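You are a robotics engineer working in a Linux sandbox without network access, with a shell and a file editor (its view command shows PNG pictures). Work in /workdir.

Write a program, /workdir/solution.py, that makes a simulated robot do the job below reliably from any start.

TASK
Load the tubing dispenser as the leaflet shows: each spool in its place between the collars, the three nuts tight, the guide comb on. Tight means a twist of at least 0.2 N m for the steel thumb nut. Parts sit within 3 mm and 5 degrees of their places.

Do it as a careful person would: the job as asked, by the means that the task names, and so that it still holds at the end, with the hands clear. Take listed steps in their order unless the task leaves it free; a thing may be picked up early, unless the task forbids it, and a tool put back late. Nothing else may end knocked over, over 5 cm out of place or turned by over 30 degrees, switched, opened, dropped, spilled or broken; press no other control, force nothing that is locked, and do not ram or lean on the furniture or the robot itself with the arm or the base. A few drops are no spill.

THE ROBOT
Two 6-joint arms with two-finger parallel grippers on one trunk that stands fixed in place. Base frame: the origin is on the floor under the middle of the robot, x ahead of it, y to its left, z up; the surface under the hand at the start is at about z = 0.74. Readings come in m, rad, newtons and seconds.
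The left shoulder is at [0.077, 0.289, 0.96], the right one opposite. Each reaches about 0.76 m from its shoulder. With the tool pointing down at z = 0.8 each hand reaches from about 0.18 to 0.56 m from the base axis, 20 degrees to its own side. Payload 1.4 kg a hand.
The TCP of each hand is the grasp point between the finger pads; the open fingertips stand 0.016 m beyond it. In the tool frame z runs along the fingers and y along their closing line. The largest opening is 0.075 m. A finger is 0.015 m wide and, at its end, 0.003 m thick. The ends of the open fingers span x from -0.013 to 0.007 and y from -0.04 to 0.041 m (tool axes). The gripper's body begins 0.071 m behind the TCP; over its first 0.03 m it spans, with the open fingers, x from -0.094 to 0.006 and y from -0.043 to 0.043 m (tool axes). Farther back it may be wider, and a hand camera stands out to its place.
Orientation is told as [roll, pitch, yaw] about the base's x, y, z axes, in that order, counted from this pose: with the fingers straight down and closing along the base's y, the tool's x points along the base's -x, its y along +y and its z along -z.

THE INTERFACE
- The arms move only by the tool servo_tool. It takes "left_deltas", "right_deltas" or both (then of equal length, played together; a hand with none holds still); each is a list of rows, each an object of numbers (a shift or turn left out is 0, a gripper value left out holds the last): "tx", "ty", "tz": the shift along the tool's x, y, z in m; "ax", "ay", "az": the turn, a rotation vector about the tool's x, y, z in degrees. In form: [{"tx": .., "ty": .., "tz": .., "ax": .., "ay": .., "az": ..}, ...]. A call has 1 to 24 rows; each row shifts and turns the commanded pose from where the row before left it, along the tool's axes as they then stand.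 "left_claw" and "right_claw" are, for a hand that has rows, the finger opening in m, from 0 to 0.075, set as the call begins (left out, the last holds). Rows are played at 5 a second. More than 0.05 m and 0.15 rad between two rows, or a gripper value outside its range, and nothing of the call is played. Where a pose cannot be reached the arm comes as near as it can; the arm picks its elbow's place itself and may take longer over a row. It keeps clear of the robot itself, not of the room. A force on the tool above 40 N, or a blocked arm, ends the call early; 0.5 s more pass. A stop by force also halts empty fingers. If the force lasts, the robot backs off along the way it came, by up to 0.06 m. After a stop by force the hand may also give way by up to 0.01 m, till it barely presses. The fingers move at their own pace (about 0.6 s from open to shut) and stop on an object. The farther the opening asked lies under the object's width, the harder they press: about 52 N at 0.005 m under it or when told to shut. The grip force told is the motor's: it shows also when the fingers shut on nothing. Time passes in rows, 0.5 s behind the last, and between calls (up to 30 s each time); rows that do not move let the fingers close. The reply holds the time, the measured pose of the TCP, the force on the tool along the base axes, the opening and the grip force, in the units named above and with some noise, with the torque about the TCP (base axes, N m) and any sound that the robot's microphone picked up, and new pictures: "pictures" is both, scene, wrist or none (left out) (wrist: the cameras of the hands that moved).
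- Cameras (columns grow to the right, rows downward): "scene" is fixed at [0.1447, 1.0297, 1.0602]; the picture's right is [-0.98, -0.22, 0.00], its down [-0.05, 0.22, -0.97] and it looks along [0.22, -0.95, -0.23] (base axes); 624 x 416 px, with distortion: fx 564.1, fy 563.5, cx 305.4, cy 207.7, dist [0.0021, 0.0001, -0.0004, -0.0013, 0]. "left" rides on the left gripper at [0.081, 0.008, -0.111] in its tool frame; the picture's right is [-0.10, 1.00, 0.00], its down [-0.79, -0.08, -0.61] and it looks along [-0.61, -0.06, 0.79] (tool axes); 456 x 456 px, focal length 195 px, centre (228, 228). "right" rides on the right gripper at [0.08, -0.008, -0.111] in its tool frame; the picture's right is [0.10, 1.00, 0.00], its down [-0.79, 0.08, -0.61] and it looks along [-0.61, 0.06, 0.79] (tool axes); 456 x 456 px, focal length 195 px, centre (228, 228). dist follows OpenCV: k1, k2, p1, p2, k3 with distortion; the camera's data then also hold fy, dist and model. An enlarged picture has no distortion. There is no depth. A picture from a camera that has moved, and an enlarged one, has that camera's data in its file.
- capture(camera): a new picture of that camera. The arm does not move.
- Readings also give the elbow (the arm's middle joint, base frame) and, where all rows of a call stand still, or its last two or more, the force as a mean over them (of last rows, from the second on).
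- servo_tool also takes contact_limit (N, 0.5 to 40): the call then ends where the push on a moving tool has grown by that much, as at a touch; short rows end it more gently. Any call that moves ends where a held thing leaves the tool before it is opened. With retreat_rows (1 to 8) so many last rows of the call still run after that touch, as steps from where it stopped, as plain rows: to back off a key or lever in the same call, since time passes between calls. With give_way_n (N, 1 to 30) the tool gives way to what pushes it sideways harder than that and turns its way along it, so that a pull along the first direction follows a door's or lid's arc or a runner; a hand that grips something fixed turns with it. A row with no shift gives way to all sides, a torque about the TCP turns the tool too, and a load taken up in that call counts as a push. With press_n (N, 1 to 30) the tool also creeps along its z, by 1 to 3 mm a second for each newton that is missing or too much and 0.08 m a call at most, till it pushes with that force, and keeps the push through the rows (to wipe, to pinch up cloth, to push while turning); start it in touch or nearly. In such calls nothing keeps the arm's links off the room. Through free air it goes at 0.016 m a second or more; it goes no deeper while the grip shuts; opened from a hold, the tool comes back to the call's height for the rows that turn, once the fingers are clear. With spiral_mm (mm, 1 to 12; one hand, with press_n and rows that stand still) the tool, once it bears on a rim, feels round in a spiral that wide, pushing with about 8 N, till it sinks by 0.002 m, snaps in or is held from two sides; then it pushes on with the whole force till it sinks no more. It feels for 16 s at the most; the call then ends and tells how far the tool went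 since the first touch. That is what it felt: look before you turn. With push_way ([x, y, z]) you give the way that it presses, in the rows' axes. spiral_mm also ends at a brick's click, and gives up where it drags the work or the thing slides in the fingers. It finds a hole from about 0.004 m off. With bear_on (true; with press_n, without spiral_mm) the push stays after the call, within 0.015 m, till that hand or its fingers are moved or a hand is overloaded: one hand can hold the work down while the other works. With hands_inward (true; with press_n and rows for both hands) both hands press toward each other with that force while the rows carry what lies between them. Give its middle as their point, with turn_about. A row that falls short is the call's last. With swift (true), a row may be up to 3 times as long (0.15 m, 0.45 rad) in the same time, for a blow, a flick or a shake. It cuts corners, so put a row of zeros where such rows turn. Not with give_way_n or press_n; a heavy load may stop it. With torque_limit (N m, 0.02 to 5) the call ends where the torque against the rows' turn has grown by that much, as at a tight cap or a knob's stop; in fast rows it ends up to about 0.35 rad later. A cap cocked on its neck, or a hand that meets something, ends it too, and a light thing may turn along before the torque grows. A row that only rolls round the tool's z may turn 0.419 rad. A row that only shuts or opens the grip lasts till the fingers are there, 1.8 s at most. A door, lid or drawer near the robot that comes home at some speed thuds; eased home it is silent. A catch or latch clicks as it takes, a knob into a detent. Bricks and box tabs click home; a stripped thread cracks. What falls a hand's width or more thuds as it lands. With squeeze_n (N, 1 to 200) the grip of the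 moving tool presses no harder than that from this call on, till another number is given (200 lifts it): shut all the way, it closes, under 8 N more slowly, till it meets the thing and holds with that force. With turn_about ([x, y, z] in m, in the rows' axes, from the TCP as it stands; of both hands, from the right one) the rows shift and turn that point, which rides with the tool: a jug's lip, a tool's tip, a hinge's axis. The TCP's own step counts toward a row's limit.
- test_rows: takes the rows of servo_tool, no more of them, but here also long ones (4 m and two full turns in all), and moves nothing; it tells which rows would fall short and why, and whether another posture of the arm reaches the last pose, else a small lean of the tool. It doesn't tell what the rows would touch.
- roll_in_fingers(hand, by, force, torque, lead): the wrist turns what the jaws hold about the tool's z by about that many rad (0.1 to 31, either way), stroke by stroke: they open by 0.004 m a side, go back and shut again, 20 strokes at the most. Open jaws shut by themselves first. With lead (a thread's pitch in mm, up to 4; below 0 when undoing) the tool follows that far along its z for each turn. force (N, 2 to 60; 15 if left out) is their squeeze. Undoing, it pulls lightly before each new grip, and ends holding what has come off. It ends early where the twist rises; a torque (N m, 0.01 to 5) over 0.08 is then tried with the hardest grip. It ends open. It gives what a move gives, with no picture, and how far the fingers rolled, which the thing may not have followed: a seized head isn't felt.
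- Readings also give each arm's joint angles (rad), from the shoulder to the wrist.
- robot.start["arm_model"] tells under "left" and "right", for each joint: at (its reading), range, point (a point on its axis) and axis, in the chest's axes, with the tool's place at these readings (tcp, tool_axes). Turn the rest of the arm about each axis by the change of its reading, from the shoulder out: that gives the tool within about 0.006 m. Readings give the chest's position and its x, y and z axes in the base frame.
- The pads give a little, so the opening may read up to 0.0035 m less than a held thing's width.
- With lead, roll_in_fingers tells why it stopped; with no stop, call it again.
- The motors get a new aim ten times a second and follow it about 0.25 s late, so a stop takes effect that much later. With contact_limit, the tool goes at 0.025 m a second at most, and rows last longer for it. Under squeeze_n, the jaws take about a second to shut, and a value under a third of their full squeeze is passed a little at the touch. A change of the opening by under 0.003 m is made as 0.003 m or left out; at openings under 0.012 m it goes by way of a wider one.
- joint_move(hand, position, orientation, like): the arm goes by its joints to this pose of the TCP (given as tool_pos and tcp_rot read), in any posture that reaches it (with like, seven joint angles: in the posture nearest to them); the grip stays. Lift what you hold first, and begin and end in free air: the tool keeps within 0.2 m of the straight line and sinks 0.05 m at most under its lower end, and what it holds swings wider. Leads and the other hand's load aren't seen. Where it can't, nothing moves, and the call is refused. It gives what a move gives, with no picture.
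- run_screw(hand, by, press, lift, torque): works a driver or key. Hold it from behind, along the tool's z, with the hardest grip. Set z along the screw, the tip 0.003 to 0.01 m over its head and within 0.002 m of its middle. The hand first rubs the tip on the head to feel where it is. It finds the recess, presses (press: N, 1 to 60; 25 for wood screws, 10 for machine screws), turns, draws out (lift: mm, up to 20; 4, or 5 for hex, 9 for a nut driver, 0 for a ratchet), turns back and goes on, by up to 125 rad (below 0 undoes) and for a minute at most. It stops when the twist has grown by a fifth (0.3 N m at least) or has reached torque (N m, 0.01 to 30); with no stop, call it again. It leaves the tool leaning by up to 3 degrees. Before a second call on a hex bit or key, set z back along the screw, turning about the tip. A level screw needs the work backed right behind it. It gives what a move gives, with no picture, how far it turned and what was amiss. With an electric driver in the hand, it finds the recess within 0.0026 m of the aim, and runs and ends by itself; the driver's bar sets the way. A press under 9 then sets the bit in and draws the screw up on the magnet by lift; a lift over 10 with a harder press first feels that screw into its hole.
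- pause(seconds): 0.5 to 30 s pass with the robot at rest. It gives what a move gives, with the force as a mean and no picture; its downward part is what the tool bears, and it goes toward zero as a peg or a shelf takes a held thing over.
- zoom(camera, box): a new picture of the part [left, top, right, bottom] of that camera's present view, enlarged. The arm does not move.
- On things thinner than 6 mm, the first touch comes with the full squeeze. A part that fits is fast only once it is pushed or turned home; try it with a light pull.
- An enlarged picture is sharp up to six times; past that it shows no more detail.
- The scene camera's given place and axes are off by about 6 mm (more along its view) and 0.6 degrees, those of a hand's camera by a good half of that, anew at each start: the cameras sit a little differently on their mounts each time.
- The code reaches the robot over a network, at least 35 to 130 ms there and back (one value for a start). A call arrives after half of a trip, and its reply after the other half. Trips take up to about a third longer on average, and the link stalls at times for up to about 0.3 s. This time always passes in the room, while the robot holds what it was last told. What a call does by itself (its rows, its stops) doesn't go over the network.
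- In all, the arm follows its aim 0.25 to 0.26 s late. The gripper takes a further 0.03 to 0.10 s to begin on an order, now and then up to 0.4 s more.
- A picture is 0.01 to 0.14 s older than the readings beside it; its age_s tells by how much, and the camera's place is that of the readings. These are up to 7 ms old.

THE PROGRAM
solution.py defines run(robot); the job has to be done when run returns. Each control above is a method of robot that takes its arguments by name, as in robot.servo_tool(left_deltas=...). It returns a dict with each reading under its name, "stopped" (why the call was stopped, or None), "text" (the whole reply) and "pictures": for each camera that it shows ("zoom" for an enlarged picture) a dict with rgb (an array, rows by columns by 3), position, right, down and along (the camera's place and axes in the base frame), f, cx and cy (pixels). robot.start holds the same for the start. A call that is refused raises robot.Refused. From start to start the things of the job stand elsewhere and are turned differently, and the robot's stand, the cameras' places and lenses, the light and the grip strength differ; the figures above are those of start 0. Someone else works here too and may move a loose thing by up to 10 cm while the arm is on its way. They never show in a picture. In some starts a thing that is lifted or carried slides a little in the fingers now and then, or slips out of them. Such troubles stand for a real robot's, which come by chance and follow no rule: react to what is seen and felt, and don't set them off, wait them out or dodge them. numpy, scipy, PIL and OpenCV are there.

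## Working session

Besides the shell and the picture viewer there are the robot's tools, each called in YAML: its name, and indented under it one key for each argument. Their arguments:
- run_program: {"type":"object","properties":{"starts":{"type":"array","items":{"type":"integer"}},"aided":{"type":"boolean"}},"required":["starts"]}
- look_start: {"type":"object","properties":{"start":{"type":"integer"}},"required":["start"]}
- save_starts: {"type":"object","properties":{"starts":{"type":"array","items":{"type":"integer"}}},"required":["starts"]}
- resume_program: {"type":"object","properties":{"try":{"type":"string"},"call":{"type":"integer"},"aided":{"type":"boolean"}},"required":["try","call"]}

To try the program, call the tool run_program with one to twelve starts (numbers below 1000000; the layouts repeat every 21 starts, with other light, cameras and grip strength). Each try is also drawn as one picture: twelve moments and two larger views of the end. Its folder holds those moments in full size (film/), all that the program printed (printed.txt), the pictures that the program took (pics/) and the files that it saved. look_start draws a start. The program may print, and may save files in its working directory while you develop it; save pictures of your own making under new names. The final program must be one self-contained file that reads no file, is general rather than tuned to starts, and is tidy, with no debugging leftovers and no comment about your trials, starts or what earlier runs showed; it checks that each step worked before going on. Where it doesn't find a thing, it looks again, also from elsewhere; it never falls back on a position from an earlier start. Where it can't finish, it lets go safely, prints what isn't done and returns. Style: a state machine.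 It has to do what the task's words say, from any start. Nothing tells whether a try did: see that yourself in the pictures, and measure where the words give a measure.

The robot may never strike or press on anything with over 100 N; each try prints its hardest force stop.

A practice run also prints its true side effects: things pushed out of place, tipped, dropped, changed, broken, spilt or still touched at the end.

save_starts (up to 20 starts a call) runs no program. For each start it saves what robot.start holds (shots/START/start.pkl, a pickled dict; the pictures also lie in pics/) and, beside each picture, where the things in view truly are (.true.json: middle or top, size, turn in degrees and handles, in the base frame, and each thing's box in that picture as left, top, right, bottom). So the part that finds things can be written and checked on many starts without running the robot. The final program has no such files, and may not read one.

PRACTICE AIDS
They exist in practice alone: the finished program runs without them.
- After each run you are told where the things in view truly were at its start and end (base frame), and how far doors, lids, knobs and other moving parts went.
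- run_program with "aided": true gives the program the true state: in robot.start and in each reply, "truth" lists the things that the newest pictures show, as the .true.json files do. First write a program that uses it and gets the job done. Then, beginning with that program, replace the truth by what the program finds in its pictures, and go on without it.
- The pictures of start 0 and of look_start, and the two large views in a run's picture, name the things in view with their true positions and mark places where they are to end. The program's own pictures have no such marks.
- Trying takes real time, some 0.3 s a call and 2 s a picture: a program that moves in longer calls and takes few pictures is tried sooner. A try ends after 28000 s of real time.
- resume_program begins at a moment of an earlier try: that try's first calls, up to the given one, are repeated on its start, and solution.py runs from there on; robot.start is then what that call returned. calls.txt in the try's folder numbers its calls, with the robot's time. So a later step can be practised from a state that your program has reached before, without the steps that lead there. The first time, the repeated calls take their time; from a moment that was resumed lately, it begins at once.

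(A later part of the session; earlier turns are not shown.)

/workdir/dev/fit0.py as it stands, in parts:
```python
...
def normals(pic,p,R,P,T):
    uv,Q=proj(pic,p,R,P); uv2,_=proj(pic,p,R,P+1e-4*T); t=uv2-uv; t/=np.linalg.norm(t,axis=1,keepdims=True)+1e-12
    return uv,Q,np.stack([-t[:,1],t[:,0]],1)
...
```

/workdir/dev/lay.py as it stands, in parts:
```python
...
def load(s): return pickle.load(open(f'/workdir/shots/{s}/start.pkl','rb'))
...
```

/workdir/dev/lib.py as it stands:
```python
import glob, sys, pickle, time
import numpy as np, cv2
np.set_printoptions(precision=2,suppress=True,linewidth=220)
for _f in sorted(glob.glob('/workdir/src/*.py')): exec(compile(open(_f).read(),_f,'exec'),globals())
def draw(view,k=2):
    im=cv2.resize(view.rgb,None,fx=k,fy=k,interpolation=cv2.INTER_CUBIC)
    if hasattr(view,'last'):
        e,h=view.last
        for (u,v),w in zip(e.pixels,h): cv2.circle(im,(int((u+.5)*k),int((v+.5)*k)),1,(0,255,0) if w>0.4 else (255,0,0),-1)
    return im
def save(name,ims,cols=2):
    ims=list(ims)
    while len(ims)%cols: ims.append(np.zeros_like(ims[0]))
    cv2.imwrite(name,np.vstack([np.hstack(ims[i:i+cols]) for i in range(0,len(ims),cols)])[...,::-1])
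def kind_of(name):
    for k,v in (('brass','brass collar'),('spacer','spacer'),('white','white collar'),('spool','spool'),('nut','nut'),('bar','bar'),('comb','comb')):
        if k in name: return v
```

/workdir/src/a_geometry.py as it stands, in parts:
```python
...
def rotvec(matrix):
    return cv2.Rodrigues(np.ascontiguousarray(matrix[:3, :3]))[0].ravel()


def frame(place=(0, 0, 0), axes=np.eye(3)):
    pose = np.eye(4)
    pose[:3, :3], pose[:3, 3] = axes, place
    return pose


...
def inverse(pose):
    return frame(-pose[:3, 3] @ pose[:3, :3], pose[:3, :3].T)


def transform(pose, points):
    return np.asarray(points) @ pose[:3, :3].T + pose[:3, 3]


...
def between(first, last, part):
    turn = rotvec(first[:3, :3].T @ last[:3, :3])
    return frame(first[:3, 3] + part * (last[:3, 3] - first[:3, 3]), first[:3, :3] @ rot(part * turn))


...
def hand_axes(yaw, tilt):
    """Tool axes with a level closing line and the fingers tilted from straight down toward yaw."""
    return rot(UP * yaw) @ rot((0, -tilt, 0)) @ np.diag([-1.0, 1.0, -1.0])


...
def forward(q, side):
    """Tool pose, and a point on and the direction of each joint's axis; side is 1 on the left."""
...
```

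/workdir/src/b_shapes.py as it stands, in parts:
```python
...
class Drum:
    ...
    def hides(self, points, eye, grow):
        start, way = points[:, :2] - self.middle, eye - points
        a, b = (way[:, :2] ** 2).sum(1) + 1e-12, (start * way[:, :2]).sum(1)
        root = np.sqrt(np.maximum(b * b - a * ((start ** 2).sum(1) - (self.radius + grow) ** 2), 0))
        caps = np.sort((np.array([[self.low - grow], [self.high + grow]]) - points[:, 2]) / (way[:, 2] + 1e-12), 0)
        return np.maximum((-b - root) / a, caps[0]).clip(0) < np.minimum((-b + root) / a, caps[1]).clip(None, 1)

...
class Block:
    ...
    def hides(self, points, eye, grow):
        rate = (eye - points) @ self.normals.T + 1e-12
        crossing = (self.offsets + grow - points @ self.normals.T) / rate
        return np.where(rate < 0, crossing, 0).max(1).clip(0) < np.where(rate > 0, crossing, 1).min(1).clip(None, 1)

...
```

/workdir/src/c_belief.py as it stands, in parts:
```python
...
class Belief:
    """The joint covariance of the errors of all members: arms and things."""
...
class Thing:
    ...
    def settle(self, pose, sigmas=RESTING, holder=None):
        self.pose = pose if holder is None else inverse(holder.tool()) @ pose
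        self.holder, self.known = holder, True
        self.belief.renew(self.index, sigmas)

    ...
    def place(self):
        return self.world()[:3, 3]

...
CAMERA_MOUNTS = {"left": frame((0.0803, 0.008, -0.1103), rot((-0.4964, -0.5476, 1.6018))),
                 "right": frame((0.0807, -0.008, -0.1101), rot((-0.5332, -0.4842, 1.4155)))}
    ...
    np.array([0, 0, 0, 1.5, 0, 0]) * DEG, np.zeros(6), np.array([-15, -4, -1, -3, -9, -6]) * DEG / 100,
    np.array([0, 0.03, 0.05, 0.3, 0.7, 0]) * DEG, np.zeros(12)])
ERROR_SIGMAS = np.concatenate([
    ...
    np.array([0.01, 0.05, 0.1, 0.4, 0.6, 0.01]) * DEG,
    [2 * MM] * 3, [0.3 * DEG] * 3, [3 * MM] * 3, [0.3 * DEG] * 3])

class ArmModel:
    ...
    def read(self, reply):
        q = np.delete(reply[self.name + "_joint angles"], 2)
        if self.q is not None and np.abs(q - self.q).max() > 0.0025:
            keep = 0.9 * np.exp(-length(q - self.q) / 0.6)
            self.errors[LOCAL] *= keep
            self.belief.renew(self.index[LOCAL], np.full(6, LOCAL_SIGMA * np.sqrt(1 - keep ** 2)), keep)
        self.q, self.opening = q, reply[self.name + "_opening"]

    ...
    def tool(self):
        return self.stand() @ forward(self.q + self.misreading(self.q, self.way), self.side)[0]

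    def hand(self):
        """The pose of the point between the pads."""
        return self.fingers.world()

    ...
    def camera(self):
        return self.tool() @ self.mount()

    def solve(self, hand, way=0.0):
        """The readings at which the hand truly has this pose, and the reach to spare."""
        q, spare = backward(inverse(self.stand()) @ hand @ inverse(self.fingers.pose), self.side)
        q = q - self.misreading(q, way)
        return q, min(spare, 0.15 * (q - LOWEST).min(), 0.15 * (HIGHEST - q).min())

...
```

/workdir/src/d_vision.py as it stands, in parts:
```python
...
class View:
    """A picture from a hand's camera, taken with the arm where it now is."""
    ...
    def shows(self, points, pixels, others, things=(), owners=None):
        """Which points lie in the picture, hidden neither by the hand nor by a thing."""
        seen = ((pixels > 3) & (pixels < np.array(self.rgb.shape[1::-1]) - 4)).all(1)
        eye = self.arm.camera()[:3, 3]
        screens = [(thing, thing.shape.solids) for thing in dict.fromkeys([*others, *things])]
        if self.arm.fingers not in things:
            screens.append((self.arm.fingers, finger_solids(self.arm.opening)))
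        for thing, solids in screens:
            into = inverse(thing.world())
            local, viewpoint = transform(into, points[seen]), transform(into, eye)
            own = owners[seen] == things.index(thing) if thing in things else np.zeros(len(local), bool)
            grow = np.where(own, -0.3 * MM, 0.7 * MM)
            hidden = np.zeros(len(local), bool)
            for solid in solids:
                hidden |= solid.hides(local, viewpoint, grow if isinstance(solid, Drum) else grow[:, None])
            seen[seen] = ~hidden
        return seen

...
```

```bash
cd /workdir; python3 - <<'E'
p='src/b_shapes.py'; s=open(p).read()
s=s.replace("caps = np.sort((np.array([[self.low - grow], [self.high + grow]]) - points[:, 2]) / (way[:, 2] + 1e-12), 0)","caps = np.sort((np.array([self.low - grow, self.high + grow]) - points[:, 2]) / (way[:, 2] + 1e-12), 0)")
s=s.replace("crossing = (self.offsets + grow - points @ self.normals.T) / rate","crossing = (self.offsets + grow[:, None] - points @ self.normals.T) / rate")
open(p,'w').write(s)
p='src/d_vision.py'; s=open(p).read()
s=s.replace("solid.hides(local, viewpoint, grow if isinstance(solid, Drum) else grow[:, None])","solid.hides(local, viewpoint, grow)")
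open(p,'w').write(s)
E
python3 dev/t1.py 2>&1 | tail -n +5
```

```text
0 right 0.18s [10.61 -5.7   0.29] [-1.11 -0.83 -1.57] ba0.8 wh0.7 wh0.7 wh1.0
1 right 0.16s [-1.45  1.13 -2.61] [-0.25  1.56 -0.61] ba0.7 sp0.7 sp0.8 sp0.7 sp0.8 sp0.7 sp0.9 ba0.7
2 right 0.16s [0.57 1.58 0.63] [ 0.14 -0.16  0.03] ba0.8 wh0.8 wh0.8 wh0.8
3 right 0.20s [-0.47 -2.56 -2.  ] [-0.56  0.17 -0.14] ba0.7 sp0.7 sp0.8 sp0.7 sp0.9 sp0.5 ba0.9
12 right 0.25s [-0.56  0.46  0.67] [0.08 0.12 0.17] ba0.7 sp0.7 sp0.7 sp0.8 sp0.8 sp0.7 sp0.7 ba0.9
24 right 0.20s [-0.63 -0.05 -0.72] [-0.1   0.21 -0.02] ba0.6 br0.5 br0.5 sp0.6 sp0.8 sp0.7 wh0.8 wh0.8 wh0.8
36 left 0.20s [ 6.9  -1.13  2.82] [ 0.59 -2.23  0.2 ] ba0.8 sp0.7 sp0.7 wh0.8 wh0.8 wh0.8
37 left 0.24s [-0.39 -1.36  1.56] [-0.08 -0.27  0.15] ba0.7 sp0.7 sp0.6 sp0.5 sp0.9 sp0.7 sp0.6 wh0.8 wh0.9 ba0.8
38 left 0.19s [ 0.17 -0.54 -0.3 ] [ 0.18 -0.04 -0.13] ba0.8 sp0.8 sp0.8
39 left 0.28s [-0.46  0.79  0.64] [0.16 0.11 0.21] ba0.7 br0.8 br0.7 br0.5 sp0.7 sp0.6 sp0.5 wh0.9 wh0.9 wh0.7 ba0.7
48 left 0.21s [ 0.19 -0.04  0.85] [-0.06 -0.06  0.12] ba0.6 br0.6 br0.6 br0.6 sp0.7 sp0.5 sp0.5 wh0.8 wh0.8 wh0.9 ba0.8
60 left 0.22s [ 0.5  -0.19 -0.69] [-0.06 -0.04  0.13] ba0.6 sp0.4 sp0.6 sp0.5 sp0.7 sp0.8 sp0.8
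006_start0 left innov mad [0.19 0.2  0.3  0.05 0.05 0.04] max [1.09 1.21 0.85 0.29 0.15 0.2 ] 
  off [0.39 0.1  0.23 0.94 1.75 0.34] bl [-0.15 -0.05 -0.01 -0.02 -0.09 -0.05] sag [ 0.    0.07 -0.04  0.71  1.16  0.  ] 
  stand [ 3.14 -1.05 -1.64] [-0.05 -1.1  -0.07] mount [ 3.12 -2.35  3.86] [ 0.39 -0.04  0.12] fingers [ 0.14 -0.12  0.33] [ 0.12 -0.05 -0.03]
006_start0 right innov mad [0.32 0.3  0.38 0.07 0.07 0.06] max [0.96 1.82 1.63 0.19 0.21 0.23] 
  off [ 0.19  0.67 -0.24  3.17  1.82  2.24] bl [-0.15 -0.05  0.01 -0.02 -0.08 -0.04] sag [ 0.    0.02  0.06  0.22  0.88 -0.  ] 
  stand [13.33  1.03  1.72] [-0.06 -0.5   0.03] mount [ 0.39  1.66 -3.31] [ 0.16 -0.19 -0.1 ] fingers [ 0.59  0.4  -0.08] [-0.16  0.    0.03]
base [389.98  70.94 741.18] 0.09169171621879299
left [(np.float64(0.9655172413793104), np.int64(58))] [-3.86  1.39  1.32 -0.63 -2.95 -0.78]
right [(np.float64(0.9654703513063271), np.int64(58))] [-1.07 -0.51 -0.06  4.2  -1.82 -3.03]
0 right 0.22s [ 7.56  0.66 -3.35] [ 0.4   0.07 -0.21] ba0.5 sp0.7 sp0.3 sp0.7 sp0.8 sp0.8
1 right 0.24s [-0.77 -2.41  0.69] [-0.34  0.32  0.07] ba0.6 sp0.7 sp0.7 sp0.7 sp0.6 sp0.8 sp0.7 ba0.9
2 right 0.15s [-0.82  0.56  1.99] [-0.24 -0.01 -0.04] ba0.7 sp0.7
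3 right 0.16s [ 0.78 -0.64  1.91] [-0.43  0.06 -0.01] ba0.8 wh0.7 wh0.8 wh0.8
12 right 0.21s [-0.17 -0.81  0.31] [-0.13 -0.01 -0.08] ba0.7 sp0.7 sp0.7 sp0.8 sp0.8 sp0.8 sp0.7 ba0.9
24 right 0.49s [-0.02  0.04 -0.22] [-0.01  0.02 -0.18] ba0.6 br0.3 br0.6 sp0.8 sp0.8 sp0.8 wh0.7 wh0.8 wh0.8
36 left 0.22s [10.32  9.28  1.65] [ 1.13  0.73 -0.6 ] ba0.6 sp0.5 sp0.4 sp0.4 wh0.8 wh0.8 wh0.7 ba0.6
37 left 0.27s [-2.52 -3.67 -0.16] [ 0.07  0.42 -0.24] ba0.6 br0.4 br0.4 br0.4 sp0.4 sp0.4 sp0.5 wh0.7 wh0.6 wh0.4 ba0.7
38 left 0.21s [-0.85 -1.11 -1.76] [-0.07  0.19 -0.03] ba0.6 sp0.5 sp0.5 sp0.5 wh0.8 wh0.7 wh0.5
39 left 0.23s [-0.7   1.46 -1.26] [ 0.26  0.24 -0.13] ba0.7 br0.5 br0.6 br0.5 sp0.5 sp0.5 sp0.4 wh0.7 wh0.7 wh0.6
48 left 0.25s [-0.75  0.4  -1.41] [0.14 0.17 0.04] ba0.7 br0.4 br0.4 br0.5 sp0.5 sp0.4 sp0.4 wh0.6 wh0.5 wh0.3 ba0.8
60 left 0.17s [ 1.17 -1.97  1.95] [-0.07 -0.32 -0.14] sp0.6 sp0.6 sp0.5 sp0.7 sp0.5 sp0.7
006_start16 left innov mad [0.6  0.73 1.1  0.08 0.16 0.08] max [4.12 4.15 7.71 0.49 1.33 0.35] 
  off [-0.16  0.15 -0.75  3.73  0.13 -1.15] bl [-0.18 -0.05 -0.05  0.01 -0.05 -0.02] sag [ 0.    0.11 -0.02  0.51  2.24  0.  ] 
  stand [11.42  0.03 -0.22] [-0.17 -0.72  0.03] mount [-3.95  2.16  1.14] [ 0.33 -0.19  0.03] fingers [-0.01 -0.12 -0.24] [ 0.14  0.04 -0.05]
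006_start16 right innov mad [0.36 0.53 0.38 0.06 0.08 0.07] max [2.58 2.08 2.36 0.22 0.51 0.32] 
  off [-0.05 -0.1  -0.56  2.16  0.06  0.37] bl [-0.16 -0.04  0.04  0.01 -0.1  -0.05] sag [0.   0.06 0.11 0.24 0.81 0.  ] 
  stand [8.65 0.26 2.71] [-0.35 -0.15 -0.01] mount [-0.12 -0.71 -0.26] [ 0.09 -0.37 -0.27] fingers [ 0.44  0.27 -0.34] [-0.16 -0.03  0.07]
base [590.33  20.86 741.01] 0.04243683556457952
```

View /workdir/tmp/m_006_start16.png

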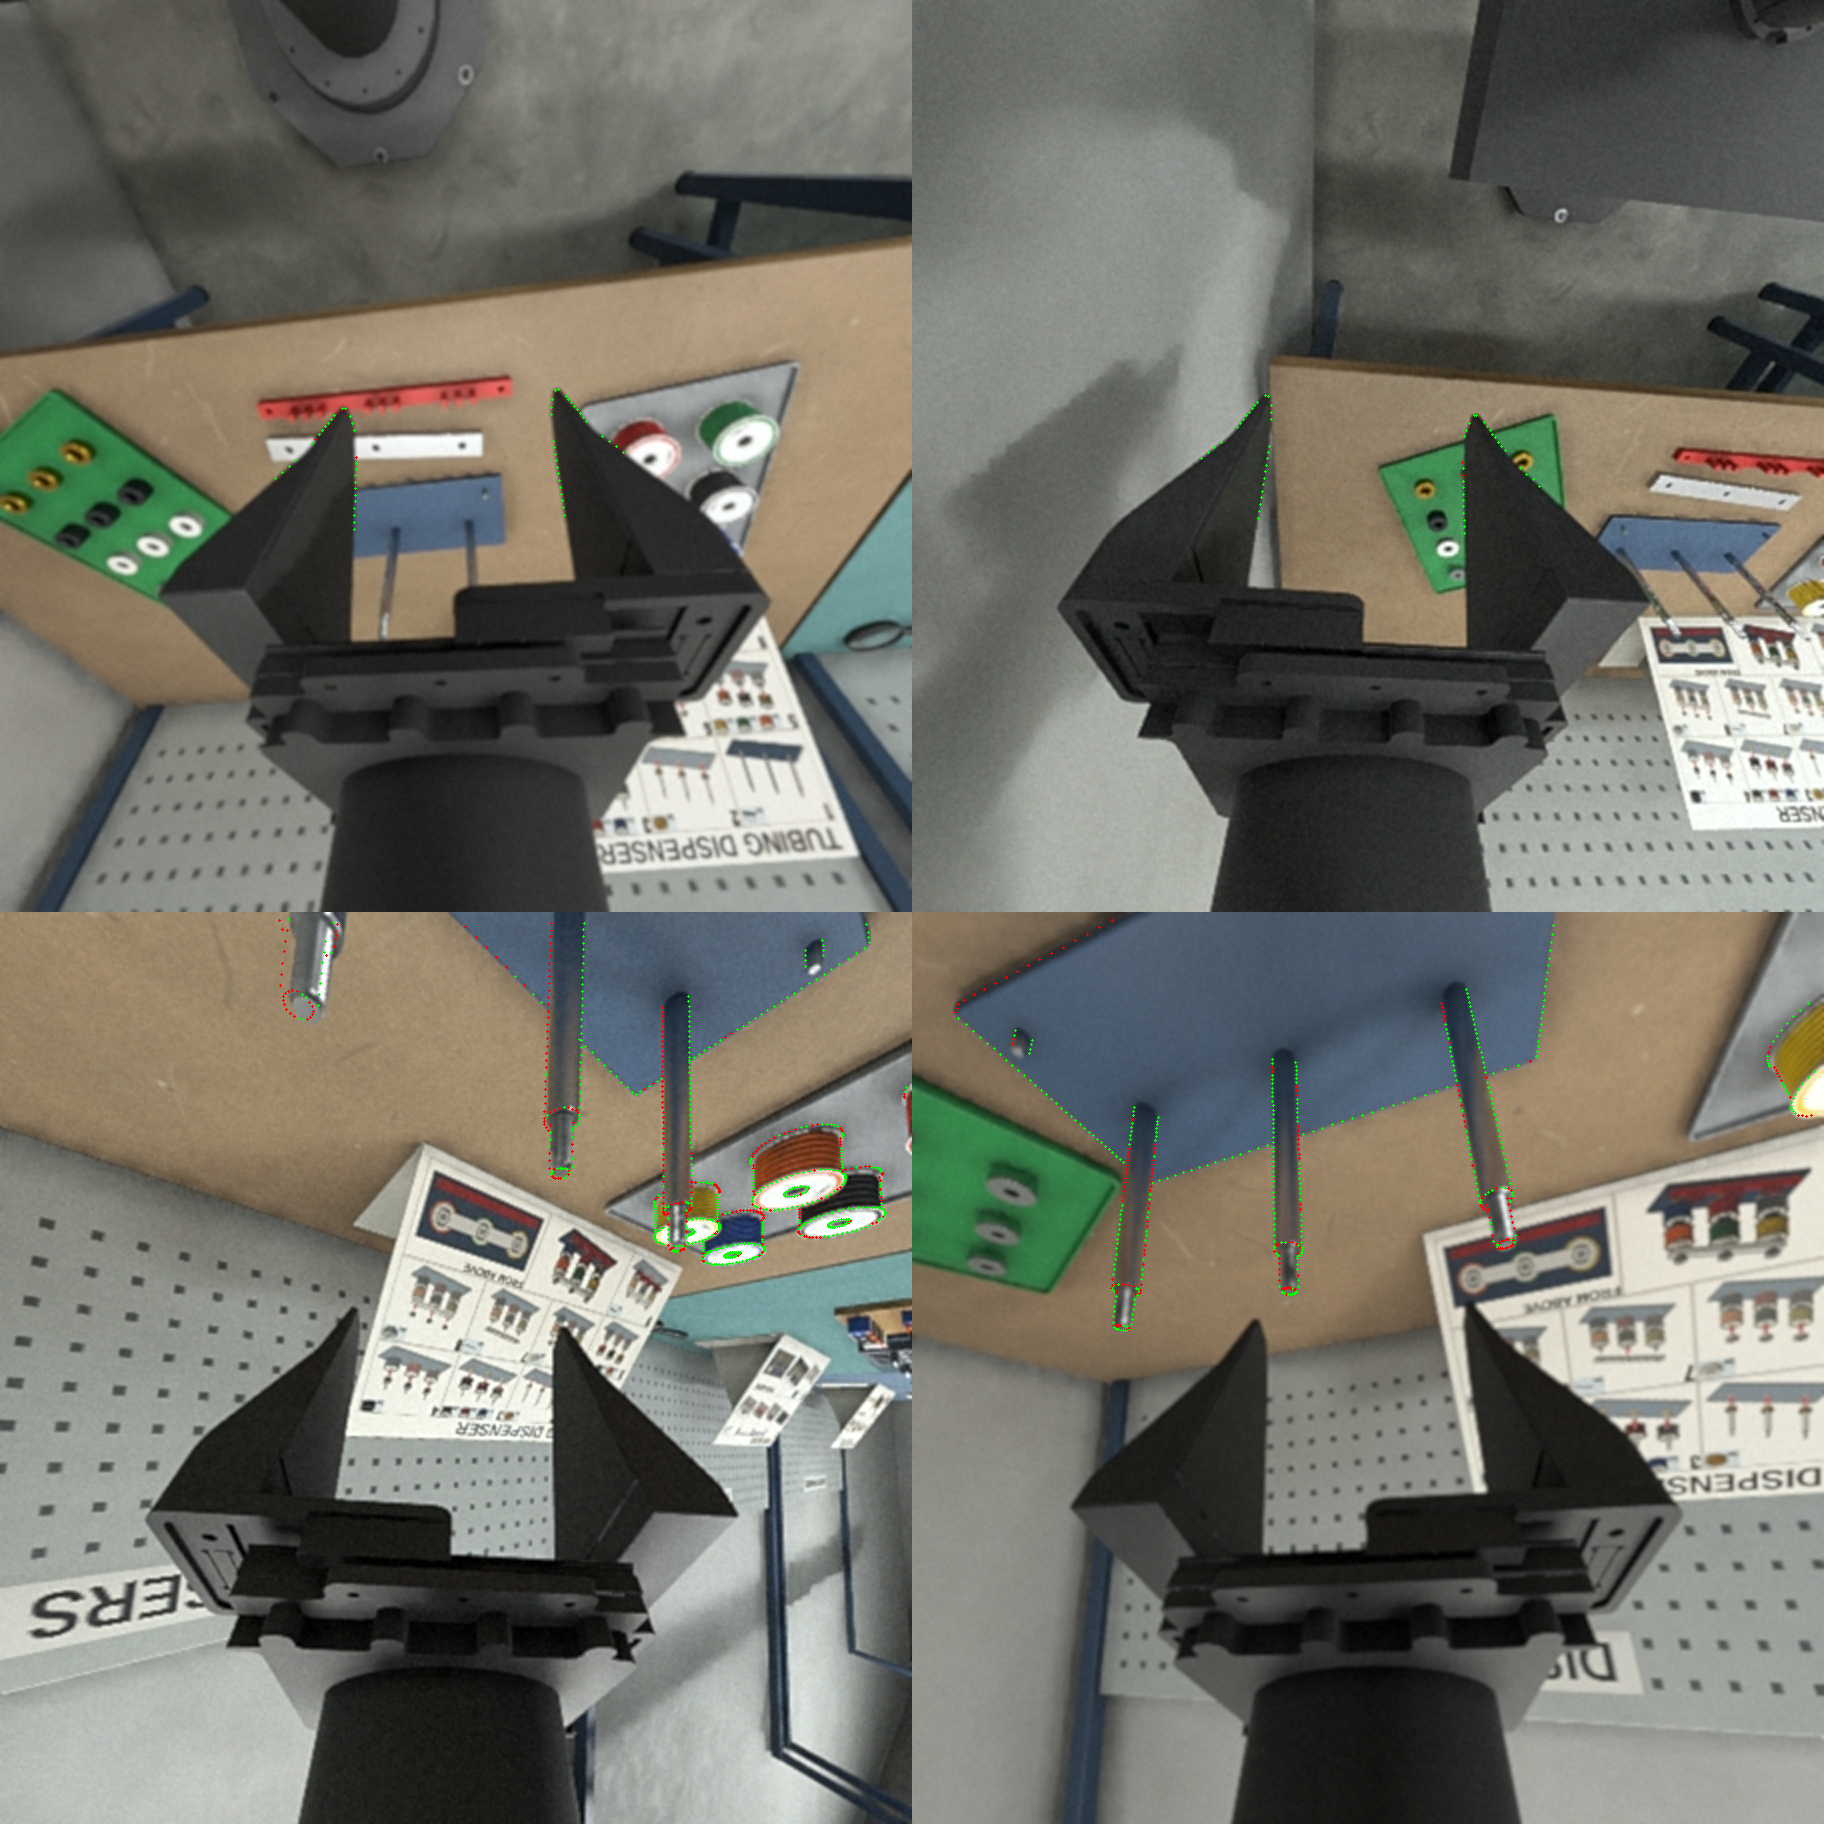

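```bash
cd /workdir; df -h . | tail -1; du -sh runs; python3 - <<'E'
p='src/c_belief.py'; s=open(p).read()
s=s.replace("""    np.array([0, 0.03, 0.05, 0.3, 0.7, 0]) * DEG, np.zeros(12)])""","""    np.array([0, 0.05, 0.05, 0.4, 1, 0]) * DEG, [6 * MM, 0, 0, 0, -0.4 * DEG, 0], np.zeros(6)])""")
s=s.replace("[2 * MM] * 3, [0.3 * DEG] * 3, [3 * MM] * 3","[8 * MM, 4 * MM, 4 * MM], [0.4 * DEG] * 3, [3 * MM] * 3")
open(p,'w').write(s)
E
cat > src/e_motion.py <<'E'
# ---------------------------------------------------------------- moving an arm

ROW_SHIFT, ROW_TURN, CALL_ROWS = 0.048, 0.145, 24
USUAL_LAGS = np.array([[-5, -18, -9, -14, -8, -8], [5, 14, 17, 7, 8, 8]]) * 0.001


def eased(first, last, shift=0.03, turn=0.1):
    """Poses from first to last, one for each row, that begin and end slowly."""
    distance, angle = gap(first, last)
    count = int(np.ceil(max(distance / shift, angle / turn))) + 2
    pace = np.minimum(np.minimum(np.arange(count) + 1.0, np.arange(count, 0, -1) - 0.5) / 2.5, 1) ** 1.5
    return [between(first, last, part) for part in np.cumsum(pace) / pace.sum()]


class Arm(ArmModel):
    """Moves a hand to true poses. Each joint is commanded ahead of its goal by the lag of its friction."""

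    def __init__(self, robot, belief, name):
        super().__init__(belief, name)
        self.robot, self.lags, self.load = robot, USUAL_LAGS.copy(), None
        self.read(robot.start)
        self.aim, self.reply = self.q.copy(), robot.start
        self.fingers.settle(self.tool(), [0.5 * MM] * 3 + [0.2 * DEG] * 3, self)

    def rows_along(self, poses):
        """Servo rows for these poses, and after each the aim, the joints' last ways and travels."""
        q, aim, way, travel = self.q.copy(), self.aim, self.way.copy(), np.zeros(6)
        rows, states = [], []
        for pose in poses:
            step = self.solve(pose, way)[0] - q
            moving = np.abs(step) > 0.0012
            travel = np.where(moving & (step * travel < 0), 0, travel) + moving * step
            way = np.clip(way + moving * step / 0.003, -1, 1)
            q = q + moving * step
            goal = np.where(moving, q + np.where(step > 0, self.lags[1], self.lags[0]), aim)
            goal = np.clip(goal, LOWEST + (0, 0, 0.3, 0, 0, 0), HIGHEST)
            distance, angle = gap(forward(aim, self.side)[0], forward(goal, self.side)[0])
            for parts in range(int(1.05 * max(distance / ROW_SHIFT, angle / ROW_TURN)) + 1, 0, -1):
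                after = aim + (goal - aim) / parts
                move = inverse(forward(aim, self.side)[0]) @ forward(after, self.side)[0]
                values = [*move[:3, 3], *rotvec(move) / DEG]
                rows.append({key: float(value) for key, value in zip(("tx", "ty", "tz", "ax", "ay", "az"), values)})
                aim = after
                states.append((aim, way, travel))
        return rows, states

    def servo(self, rows, opening=None, **options):
        if opening is not None:
            options[self.name + "_claw"] = float(np.clip(opening, 0, 0.075))
        self.reply = self.robot.servo_tool(**{self.name + "_deltas": rows}, **options)
        self.read(self.reply)
        return not self.reply["stopped"]

    def follow(self, poses, free=True, **options):
        """Plays the poses; free says that nothing is touched, so that the lags can be learnt."""
        rows, states = self.rows_along(poses)
        for first in range(0, len(rows), CALL_ROWS):
            batch = rows[first:first + CALL_ROWS]
            self.aim, self.way, travel = states[first + len(batch) - 1]
            if not self.servo(batch, **options):
                self.aim = self.q.copy()
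                return False
        if free:
            for joint in np.flatnonzero(np.abs(travel) > 0.002):
                lags = self.lags[int(travel[joint] > 0)]
                lags[joint] += 0.6 * (self.aim[joint] - self.q[joint] - lags[joint])
        return True

    def move(self, *goals, shift=0.03, **options):
        poses = [self.hand()]
        for goal in goals:
            poses += eased(poses[-1], goal, shift)
        return self.follow(poses[1:], **options)

    def grip(self, opening, **options):
        self.servo([{}], opening, **options)

    def look(self, points=None, margin=10):
        """A picture; given points, it is enlarged to a square round them."""
        if points is None:
            return View(self, self.robot.capture(camera=self.name)["pictures"][self.name])
        whole = self.robot.start["pictures"][self.name]
        local = transform(inverse(self.camera()), points)
        size = len(whole["rgb"])
        pixels = ((whole["cx"], whole["cy"]) + whole["f"] * local[:, :2] / local[:, 2:].clip(0.02)).clip(0, size)
        side = int(np.clip(np.ptp(pixels, axis=0).max() + 2 * margin, size / 6, size))
        left, top = (int(value) for value in np.clip((pixels.min(0) + pixels.max(0) - side) / 2, 0, size - side))
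        return View(self, self.robot.zoom(camera=self.name, box=[left, top, left + side, top + side])["pictures"]["zoom"])

    def gaze(self, target, distance, yaw, tilt):
        """The hand's pose that puts the target this far off in the part of the picture clear of the fingers."""
        axes = hand_axes(yaw, tilt)
        sight = np.array([-0.13, 0, 0.99])
        return frame(target - axes @ (distance * sight + CAMERA_MOUNTS[self.name][:3, 3]), axes)

    def bearing(self, place):
        return np.arctan2(place[1] - self.side * SHOULDER[1], place[0] - SHOULDER[0])


E
cat > dev/rec.py <<'E'

# ---- dev recorder
import pickle as _pk, traceback as _tb, time as _time, os as _os
np.set_printoptions(precision=2,suppress=True,linewidth=220)
class Rec:
    def __init__(s,robot):
        s._r=robot; s.start=robot.start; s.Refused=robot.Refused; s.log=[('start',{},s._strip(robot.start))]; s.notes=[]; s.truth=robot.start.get('truth')
    def _strip(s,r):
        r=dict(r)
        if 'pictures' in r: r['pictures']={k:{a:b for a,b in p.items() if a!='rgb'} for k,p in r['pictures'].items()}
        return r
    def __getattr__(s,n):
        f=getattr(s._r,n)
        def g(**kw):
            try: r=f(**kw)
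            except s.Refused as e:
                s.log.append((n,kw,str(e))); raise
            s.log.append((n,kw,s._strip(r)))
            if r.get('truth'): s.truth=r['truth']
            if r.get('stopped'): print('  [%d] STOPPED'%(len(s.log)-1),r['stopped'])
            return r
        return g
def recorded(fn):
    def run(robot):
        global REC
        REC=Rec(robot); t0=_time.time()
        try: fn(REC)
        except Exception: print(_tb.format_exc())
        _pk.dump((REC.log,REC.notes),open('log.pkl','wb')); print('calls',len(REC.log),'real %.0f s'%(_time.time()-t0))
    return run
E
cat >> dev/lib.py <<'E'
from PIL import Image
import os
def load_log(d):
    log,notes=pickle.load(open(d+'/log.pkl','rb'))
    for i,(n,kw,r) in enumerate(log):
        if isinstance(r,dict):
            for k,p in r.get('pictures',{}).items(): p['file']=f'{d}/pics/{i:03d}_{k}.png'
    return log,notes
def with_rgb(p):
    p=dict(p); p['rgb']=np.array(Image.open(p['file']).convert('RGB')); return p
E
cat > dev/build.sh <<'E'
#!/bin/bash
# build.sh [extra files appended after src]
cd /workdir; cat src/*.py "$@" > solution.py; python3 -m py_compile solution.py && wc -l solution.py
E
chmod +x dev/build.sh
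cat > dev/x_survey.py <<'E'
@recorded
def run(robot):
    B=Belief(); arms=[Arm(robot,B,h) for h in ('right','left')]
    for a in arms:
        g=a.gaze(np.array([0.36,a.side*0.33,TABLE]),0.35,0,10*DEG); a.move(g)
    for a in arms:
        for x,y,yaw,tilt in ((0.36,0.12,-20,10),(0.47,0.06,-30,22),(0.56,0.12,-20,28),(0.56,0.33,0,24),(0.36,0.33,0,10)):
            g=a.gaze(np.array([x,a.side*y,TABLE]),0.35,a.side*yaw*DEG,tilt*DEG); a.move(g); a.look()
            robot.notes.append((len(robot.log)-1,a.name,a.q.copy(),a.way.copy()))
E
dev/build.sh dev/rec.py dev/x_survey.py; python3 - <<'E'
import sys; sys.path.insert(0,'dev')
from lib import *
class R: start=pickle.load(open('shots/0/start.pkl','rb'))
B=Belief(); a=Arm(R,B,'left')
for x,y,yaw,tilt in ((0.36,0.12,-20,10),(0.47,0.06,-30,22),(0.56,0.12,-20,28),(0.56,0.33,0,24),(0.36,0.33,0,10)):
    g=a.gaze(np.array([x,a.side*y,TABLE]),0.35,a.side*yaw*DEG,tilt*DEG); print(g[:3,3],a.solve(g),len(a.rows_along(eased(a.hand(),g))[0]))
E
python3 dev/t1.py 2>&1 | grep -A2 innov
```

```text
/dev/vda        252G  2.1G   80G   3% /
240M	runs
783 solution.py
[0.35 0.11 0.98] (array([0.57, 0.26, 1.51, 1.16, 1.6 , 0.21]), np.float64(0.05576918691462056)) 6
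[0.42 0.08 0.97] (array([0.56, 0.36, 1.43, 0.93, 1.58, 0.03]), np.float64(0.08979907980564444)) 9
[0.48 0.14 0.96] (array([0.37, 0.39, 1.45, 0.78, 1.58, 0.02]), np.float64(0.09186294819021307)) 9
[0.5  0.32 0.97] (array([-0.05,  0.39,  1.4 ,  0.89,  1.55, -0.05]), np.float64(0.08550483168733669)) 12
[0.35 0.32 0.98] (array([-0.07,  0.07,  1.74,  1.13,  1.56, -0.07]), np.float64(0.06149668010106779)) 10
006_start0 left innov mad [0.17 0.18 0.32 0.05 0.05 0.03] max [1.33 0.82 0.75 0.25 0.16 0.26] 
  off [0.34 0.08 0.26 0.96 1.73 0.34] bl [-0.15 -0.05 -0.01 -0.02 -0.09 -0.05] sag [ 0.    0.07 -0.05  0.72  1.23 -0.  ] 
  stand [ 3.23 -1.09 -1.75] [-0.04 -1.11 -0.11] mount [ 3.08 -2.35  3.84] [ 0.38 -0.06  0.13] fingers [ 0.07 -0.12  0.3 ] [ 0.11 -0.05 -0.03]
006_start0 right innov mad [0.35 0.41 0.33 0.07 0.06 0.06] max [1.18 1.59 1.11 0.24 0.22 0.22] 
  off [0.24 0.58 0.03 3.12 1.77 2.35] bl [-0.15 -0.05  0.01 -0.02 -0.08 -0.04] sag [ 0.    0.03  0.04  0.23  1.02 -0.  ] 
  stand [14.4   0.72  1.98] [-0.05 -0.54  0.08] mount [ 0.45  1.69 -3.23] [ 0.22 -0.21 -0.12] fingers [ 0.62  0.34 -0.04] [-0.13 -0.    0.01]
--
006_start16 left innov mad [0.56 0.63 1.   0.07 0.12 0.07] max [4.62 2.85 8.31 0.52 1.36 0.21] 
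  off [-0.08  0.02 -0.59  3.67  0.14 -1.04] bl [-0.17 -0.05 -0.05  0.02 -0.06 -0.03] sag [0.   0.11 0.01 0.48 2.   0.  ] 
  stand [12.39  0.27 -0.33] [-0.17 -0.76  0.03] mount [-3.95  2.25  1.21] [ 0.31 -0.17  0.07] fingers [ 0.04 -0.05 -0.17] [ 0.12  0.05 -0.04]
006_start16 right innov mad [0.44 0.51 0.46 0.05 0.08 0.06] max [2.26 2.18 2.38 0.24 0.5  0.29] 
  off [ 0.07 -0.54 -0.07  1.96  0.05  0.42] bl [-0.15 -0.03  0.05  0.02 -0.09 -0.04] sag [0.   0.07 0.13 0.13 0.98 0.  ] 
  stand [10.49 -0.41  4.26] [-0.34 -0.12  0.02] mount [ 0.26 -0.79  0.43] [ 0.15 -0.42 -0.2 ] fingers [ 0.76 -0.05  0.09] [-0.14 -0.05  0.09]
```

run_program:
  starts: [16]
  aided: true

```text
start 16: the program ran to its end; ended at 26 s after 22 calls; force stops 0; side effects: none; picture: runs/009_start16/film.png
truly, at the start (base frame, m): brass foot collar middle [0.437, -0.273, 0.75], turned -64.0 degrees; brass foot collar middle [0.464, -0.329, 0.75], turned -64.0 degrees; brass foot collar middle [0.491, -0.384, 0.75], turned -64.0 degrees; black tubing spool middle [0.577, 0.39, 0.762], turned -13.0 degrees; red tubing spool middle [0.5, 0.292, 0.762], turned -173.0 degrees; blue tubing spool middle [0.664, 0.4, 0.762], turned 27.0 degrees; black spacer middle [0.492, -0.246, 0.753], turned -64.0 degrees; black spacer middle [0.52, -0.301, 0.753], turned -64.0 degrees; black spacer middle [0.547, -0.357, 0.753], turned -64.0 degrees; yellow tubing spool middle [0.675, 0.313, 0.762], turned -93.0 degrees; green tubing spool middle [0.49, 0.38, 0.762], turned -53.0 degrees; orange tubing spool middle [0.587, 0.303, 0.762], turned -133.0 degrees; white brake collar middle [0.548, -0.219, 0.75], turned -64.0 degrees; white brake collar middle [0.575, -0.274, 0.75],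 turned -64.0 degrees; white brake collar middle [0.602, -0.33, 0.75], turned -64.0 degrees; top bar middle [0.47, 0.024, 0.746], turned -96.0 degrees
truly, at the end (base frame, m): brass foot collar middle [0.437, -0.273, 0.75], turned -64.0 degrees; brass foot collar middle [0.464, -0.329, 0.75], turned -64.0 degrees; brass foot collar middle [0.491, -0.384, 0.75], turned -64.0 degrees; black tubing spool middle [0.577, 0.39, 0.762], turned -13.0 degrees; red tubing spool middle [0.5, 0.292, 0.762], turned -173.0 degrees; blue tubing spool middle [0.664, 0.4, 0.762], turned 27.0 degrees; black spacer middle [0.492, -0.246, 0.753], turned -64.0 degrees; black spacer middle [0.52, -0.301, 0.753], turned -64.0 degrees; black spacer middle [0.547, -0.357, 0.753], turned -64.0 degrees; yellow tubing spool middle [0.675, 0.313, 0.762], turned -93.0 degrees; green tubing spool middle [0.49, 0.38, 0.762], turned -53.0 degrees; orange tubing spool middle [0.587, 0.303, 0.762], turned -133.0 degrees; white brake collar middle [0.548, -0.219, 0.75], turned -64.0 degrees; white brake collar middle [0.575, -0.274, 0.75], turned -64.0 degrees; white brake collar middle [0.602, -0.33, 0.75], turned -64.0 degrees; top bar middle [0.47, 0.024, 0.746], turned -96.0 degrees
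calls 23 real 21 s
```

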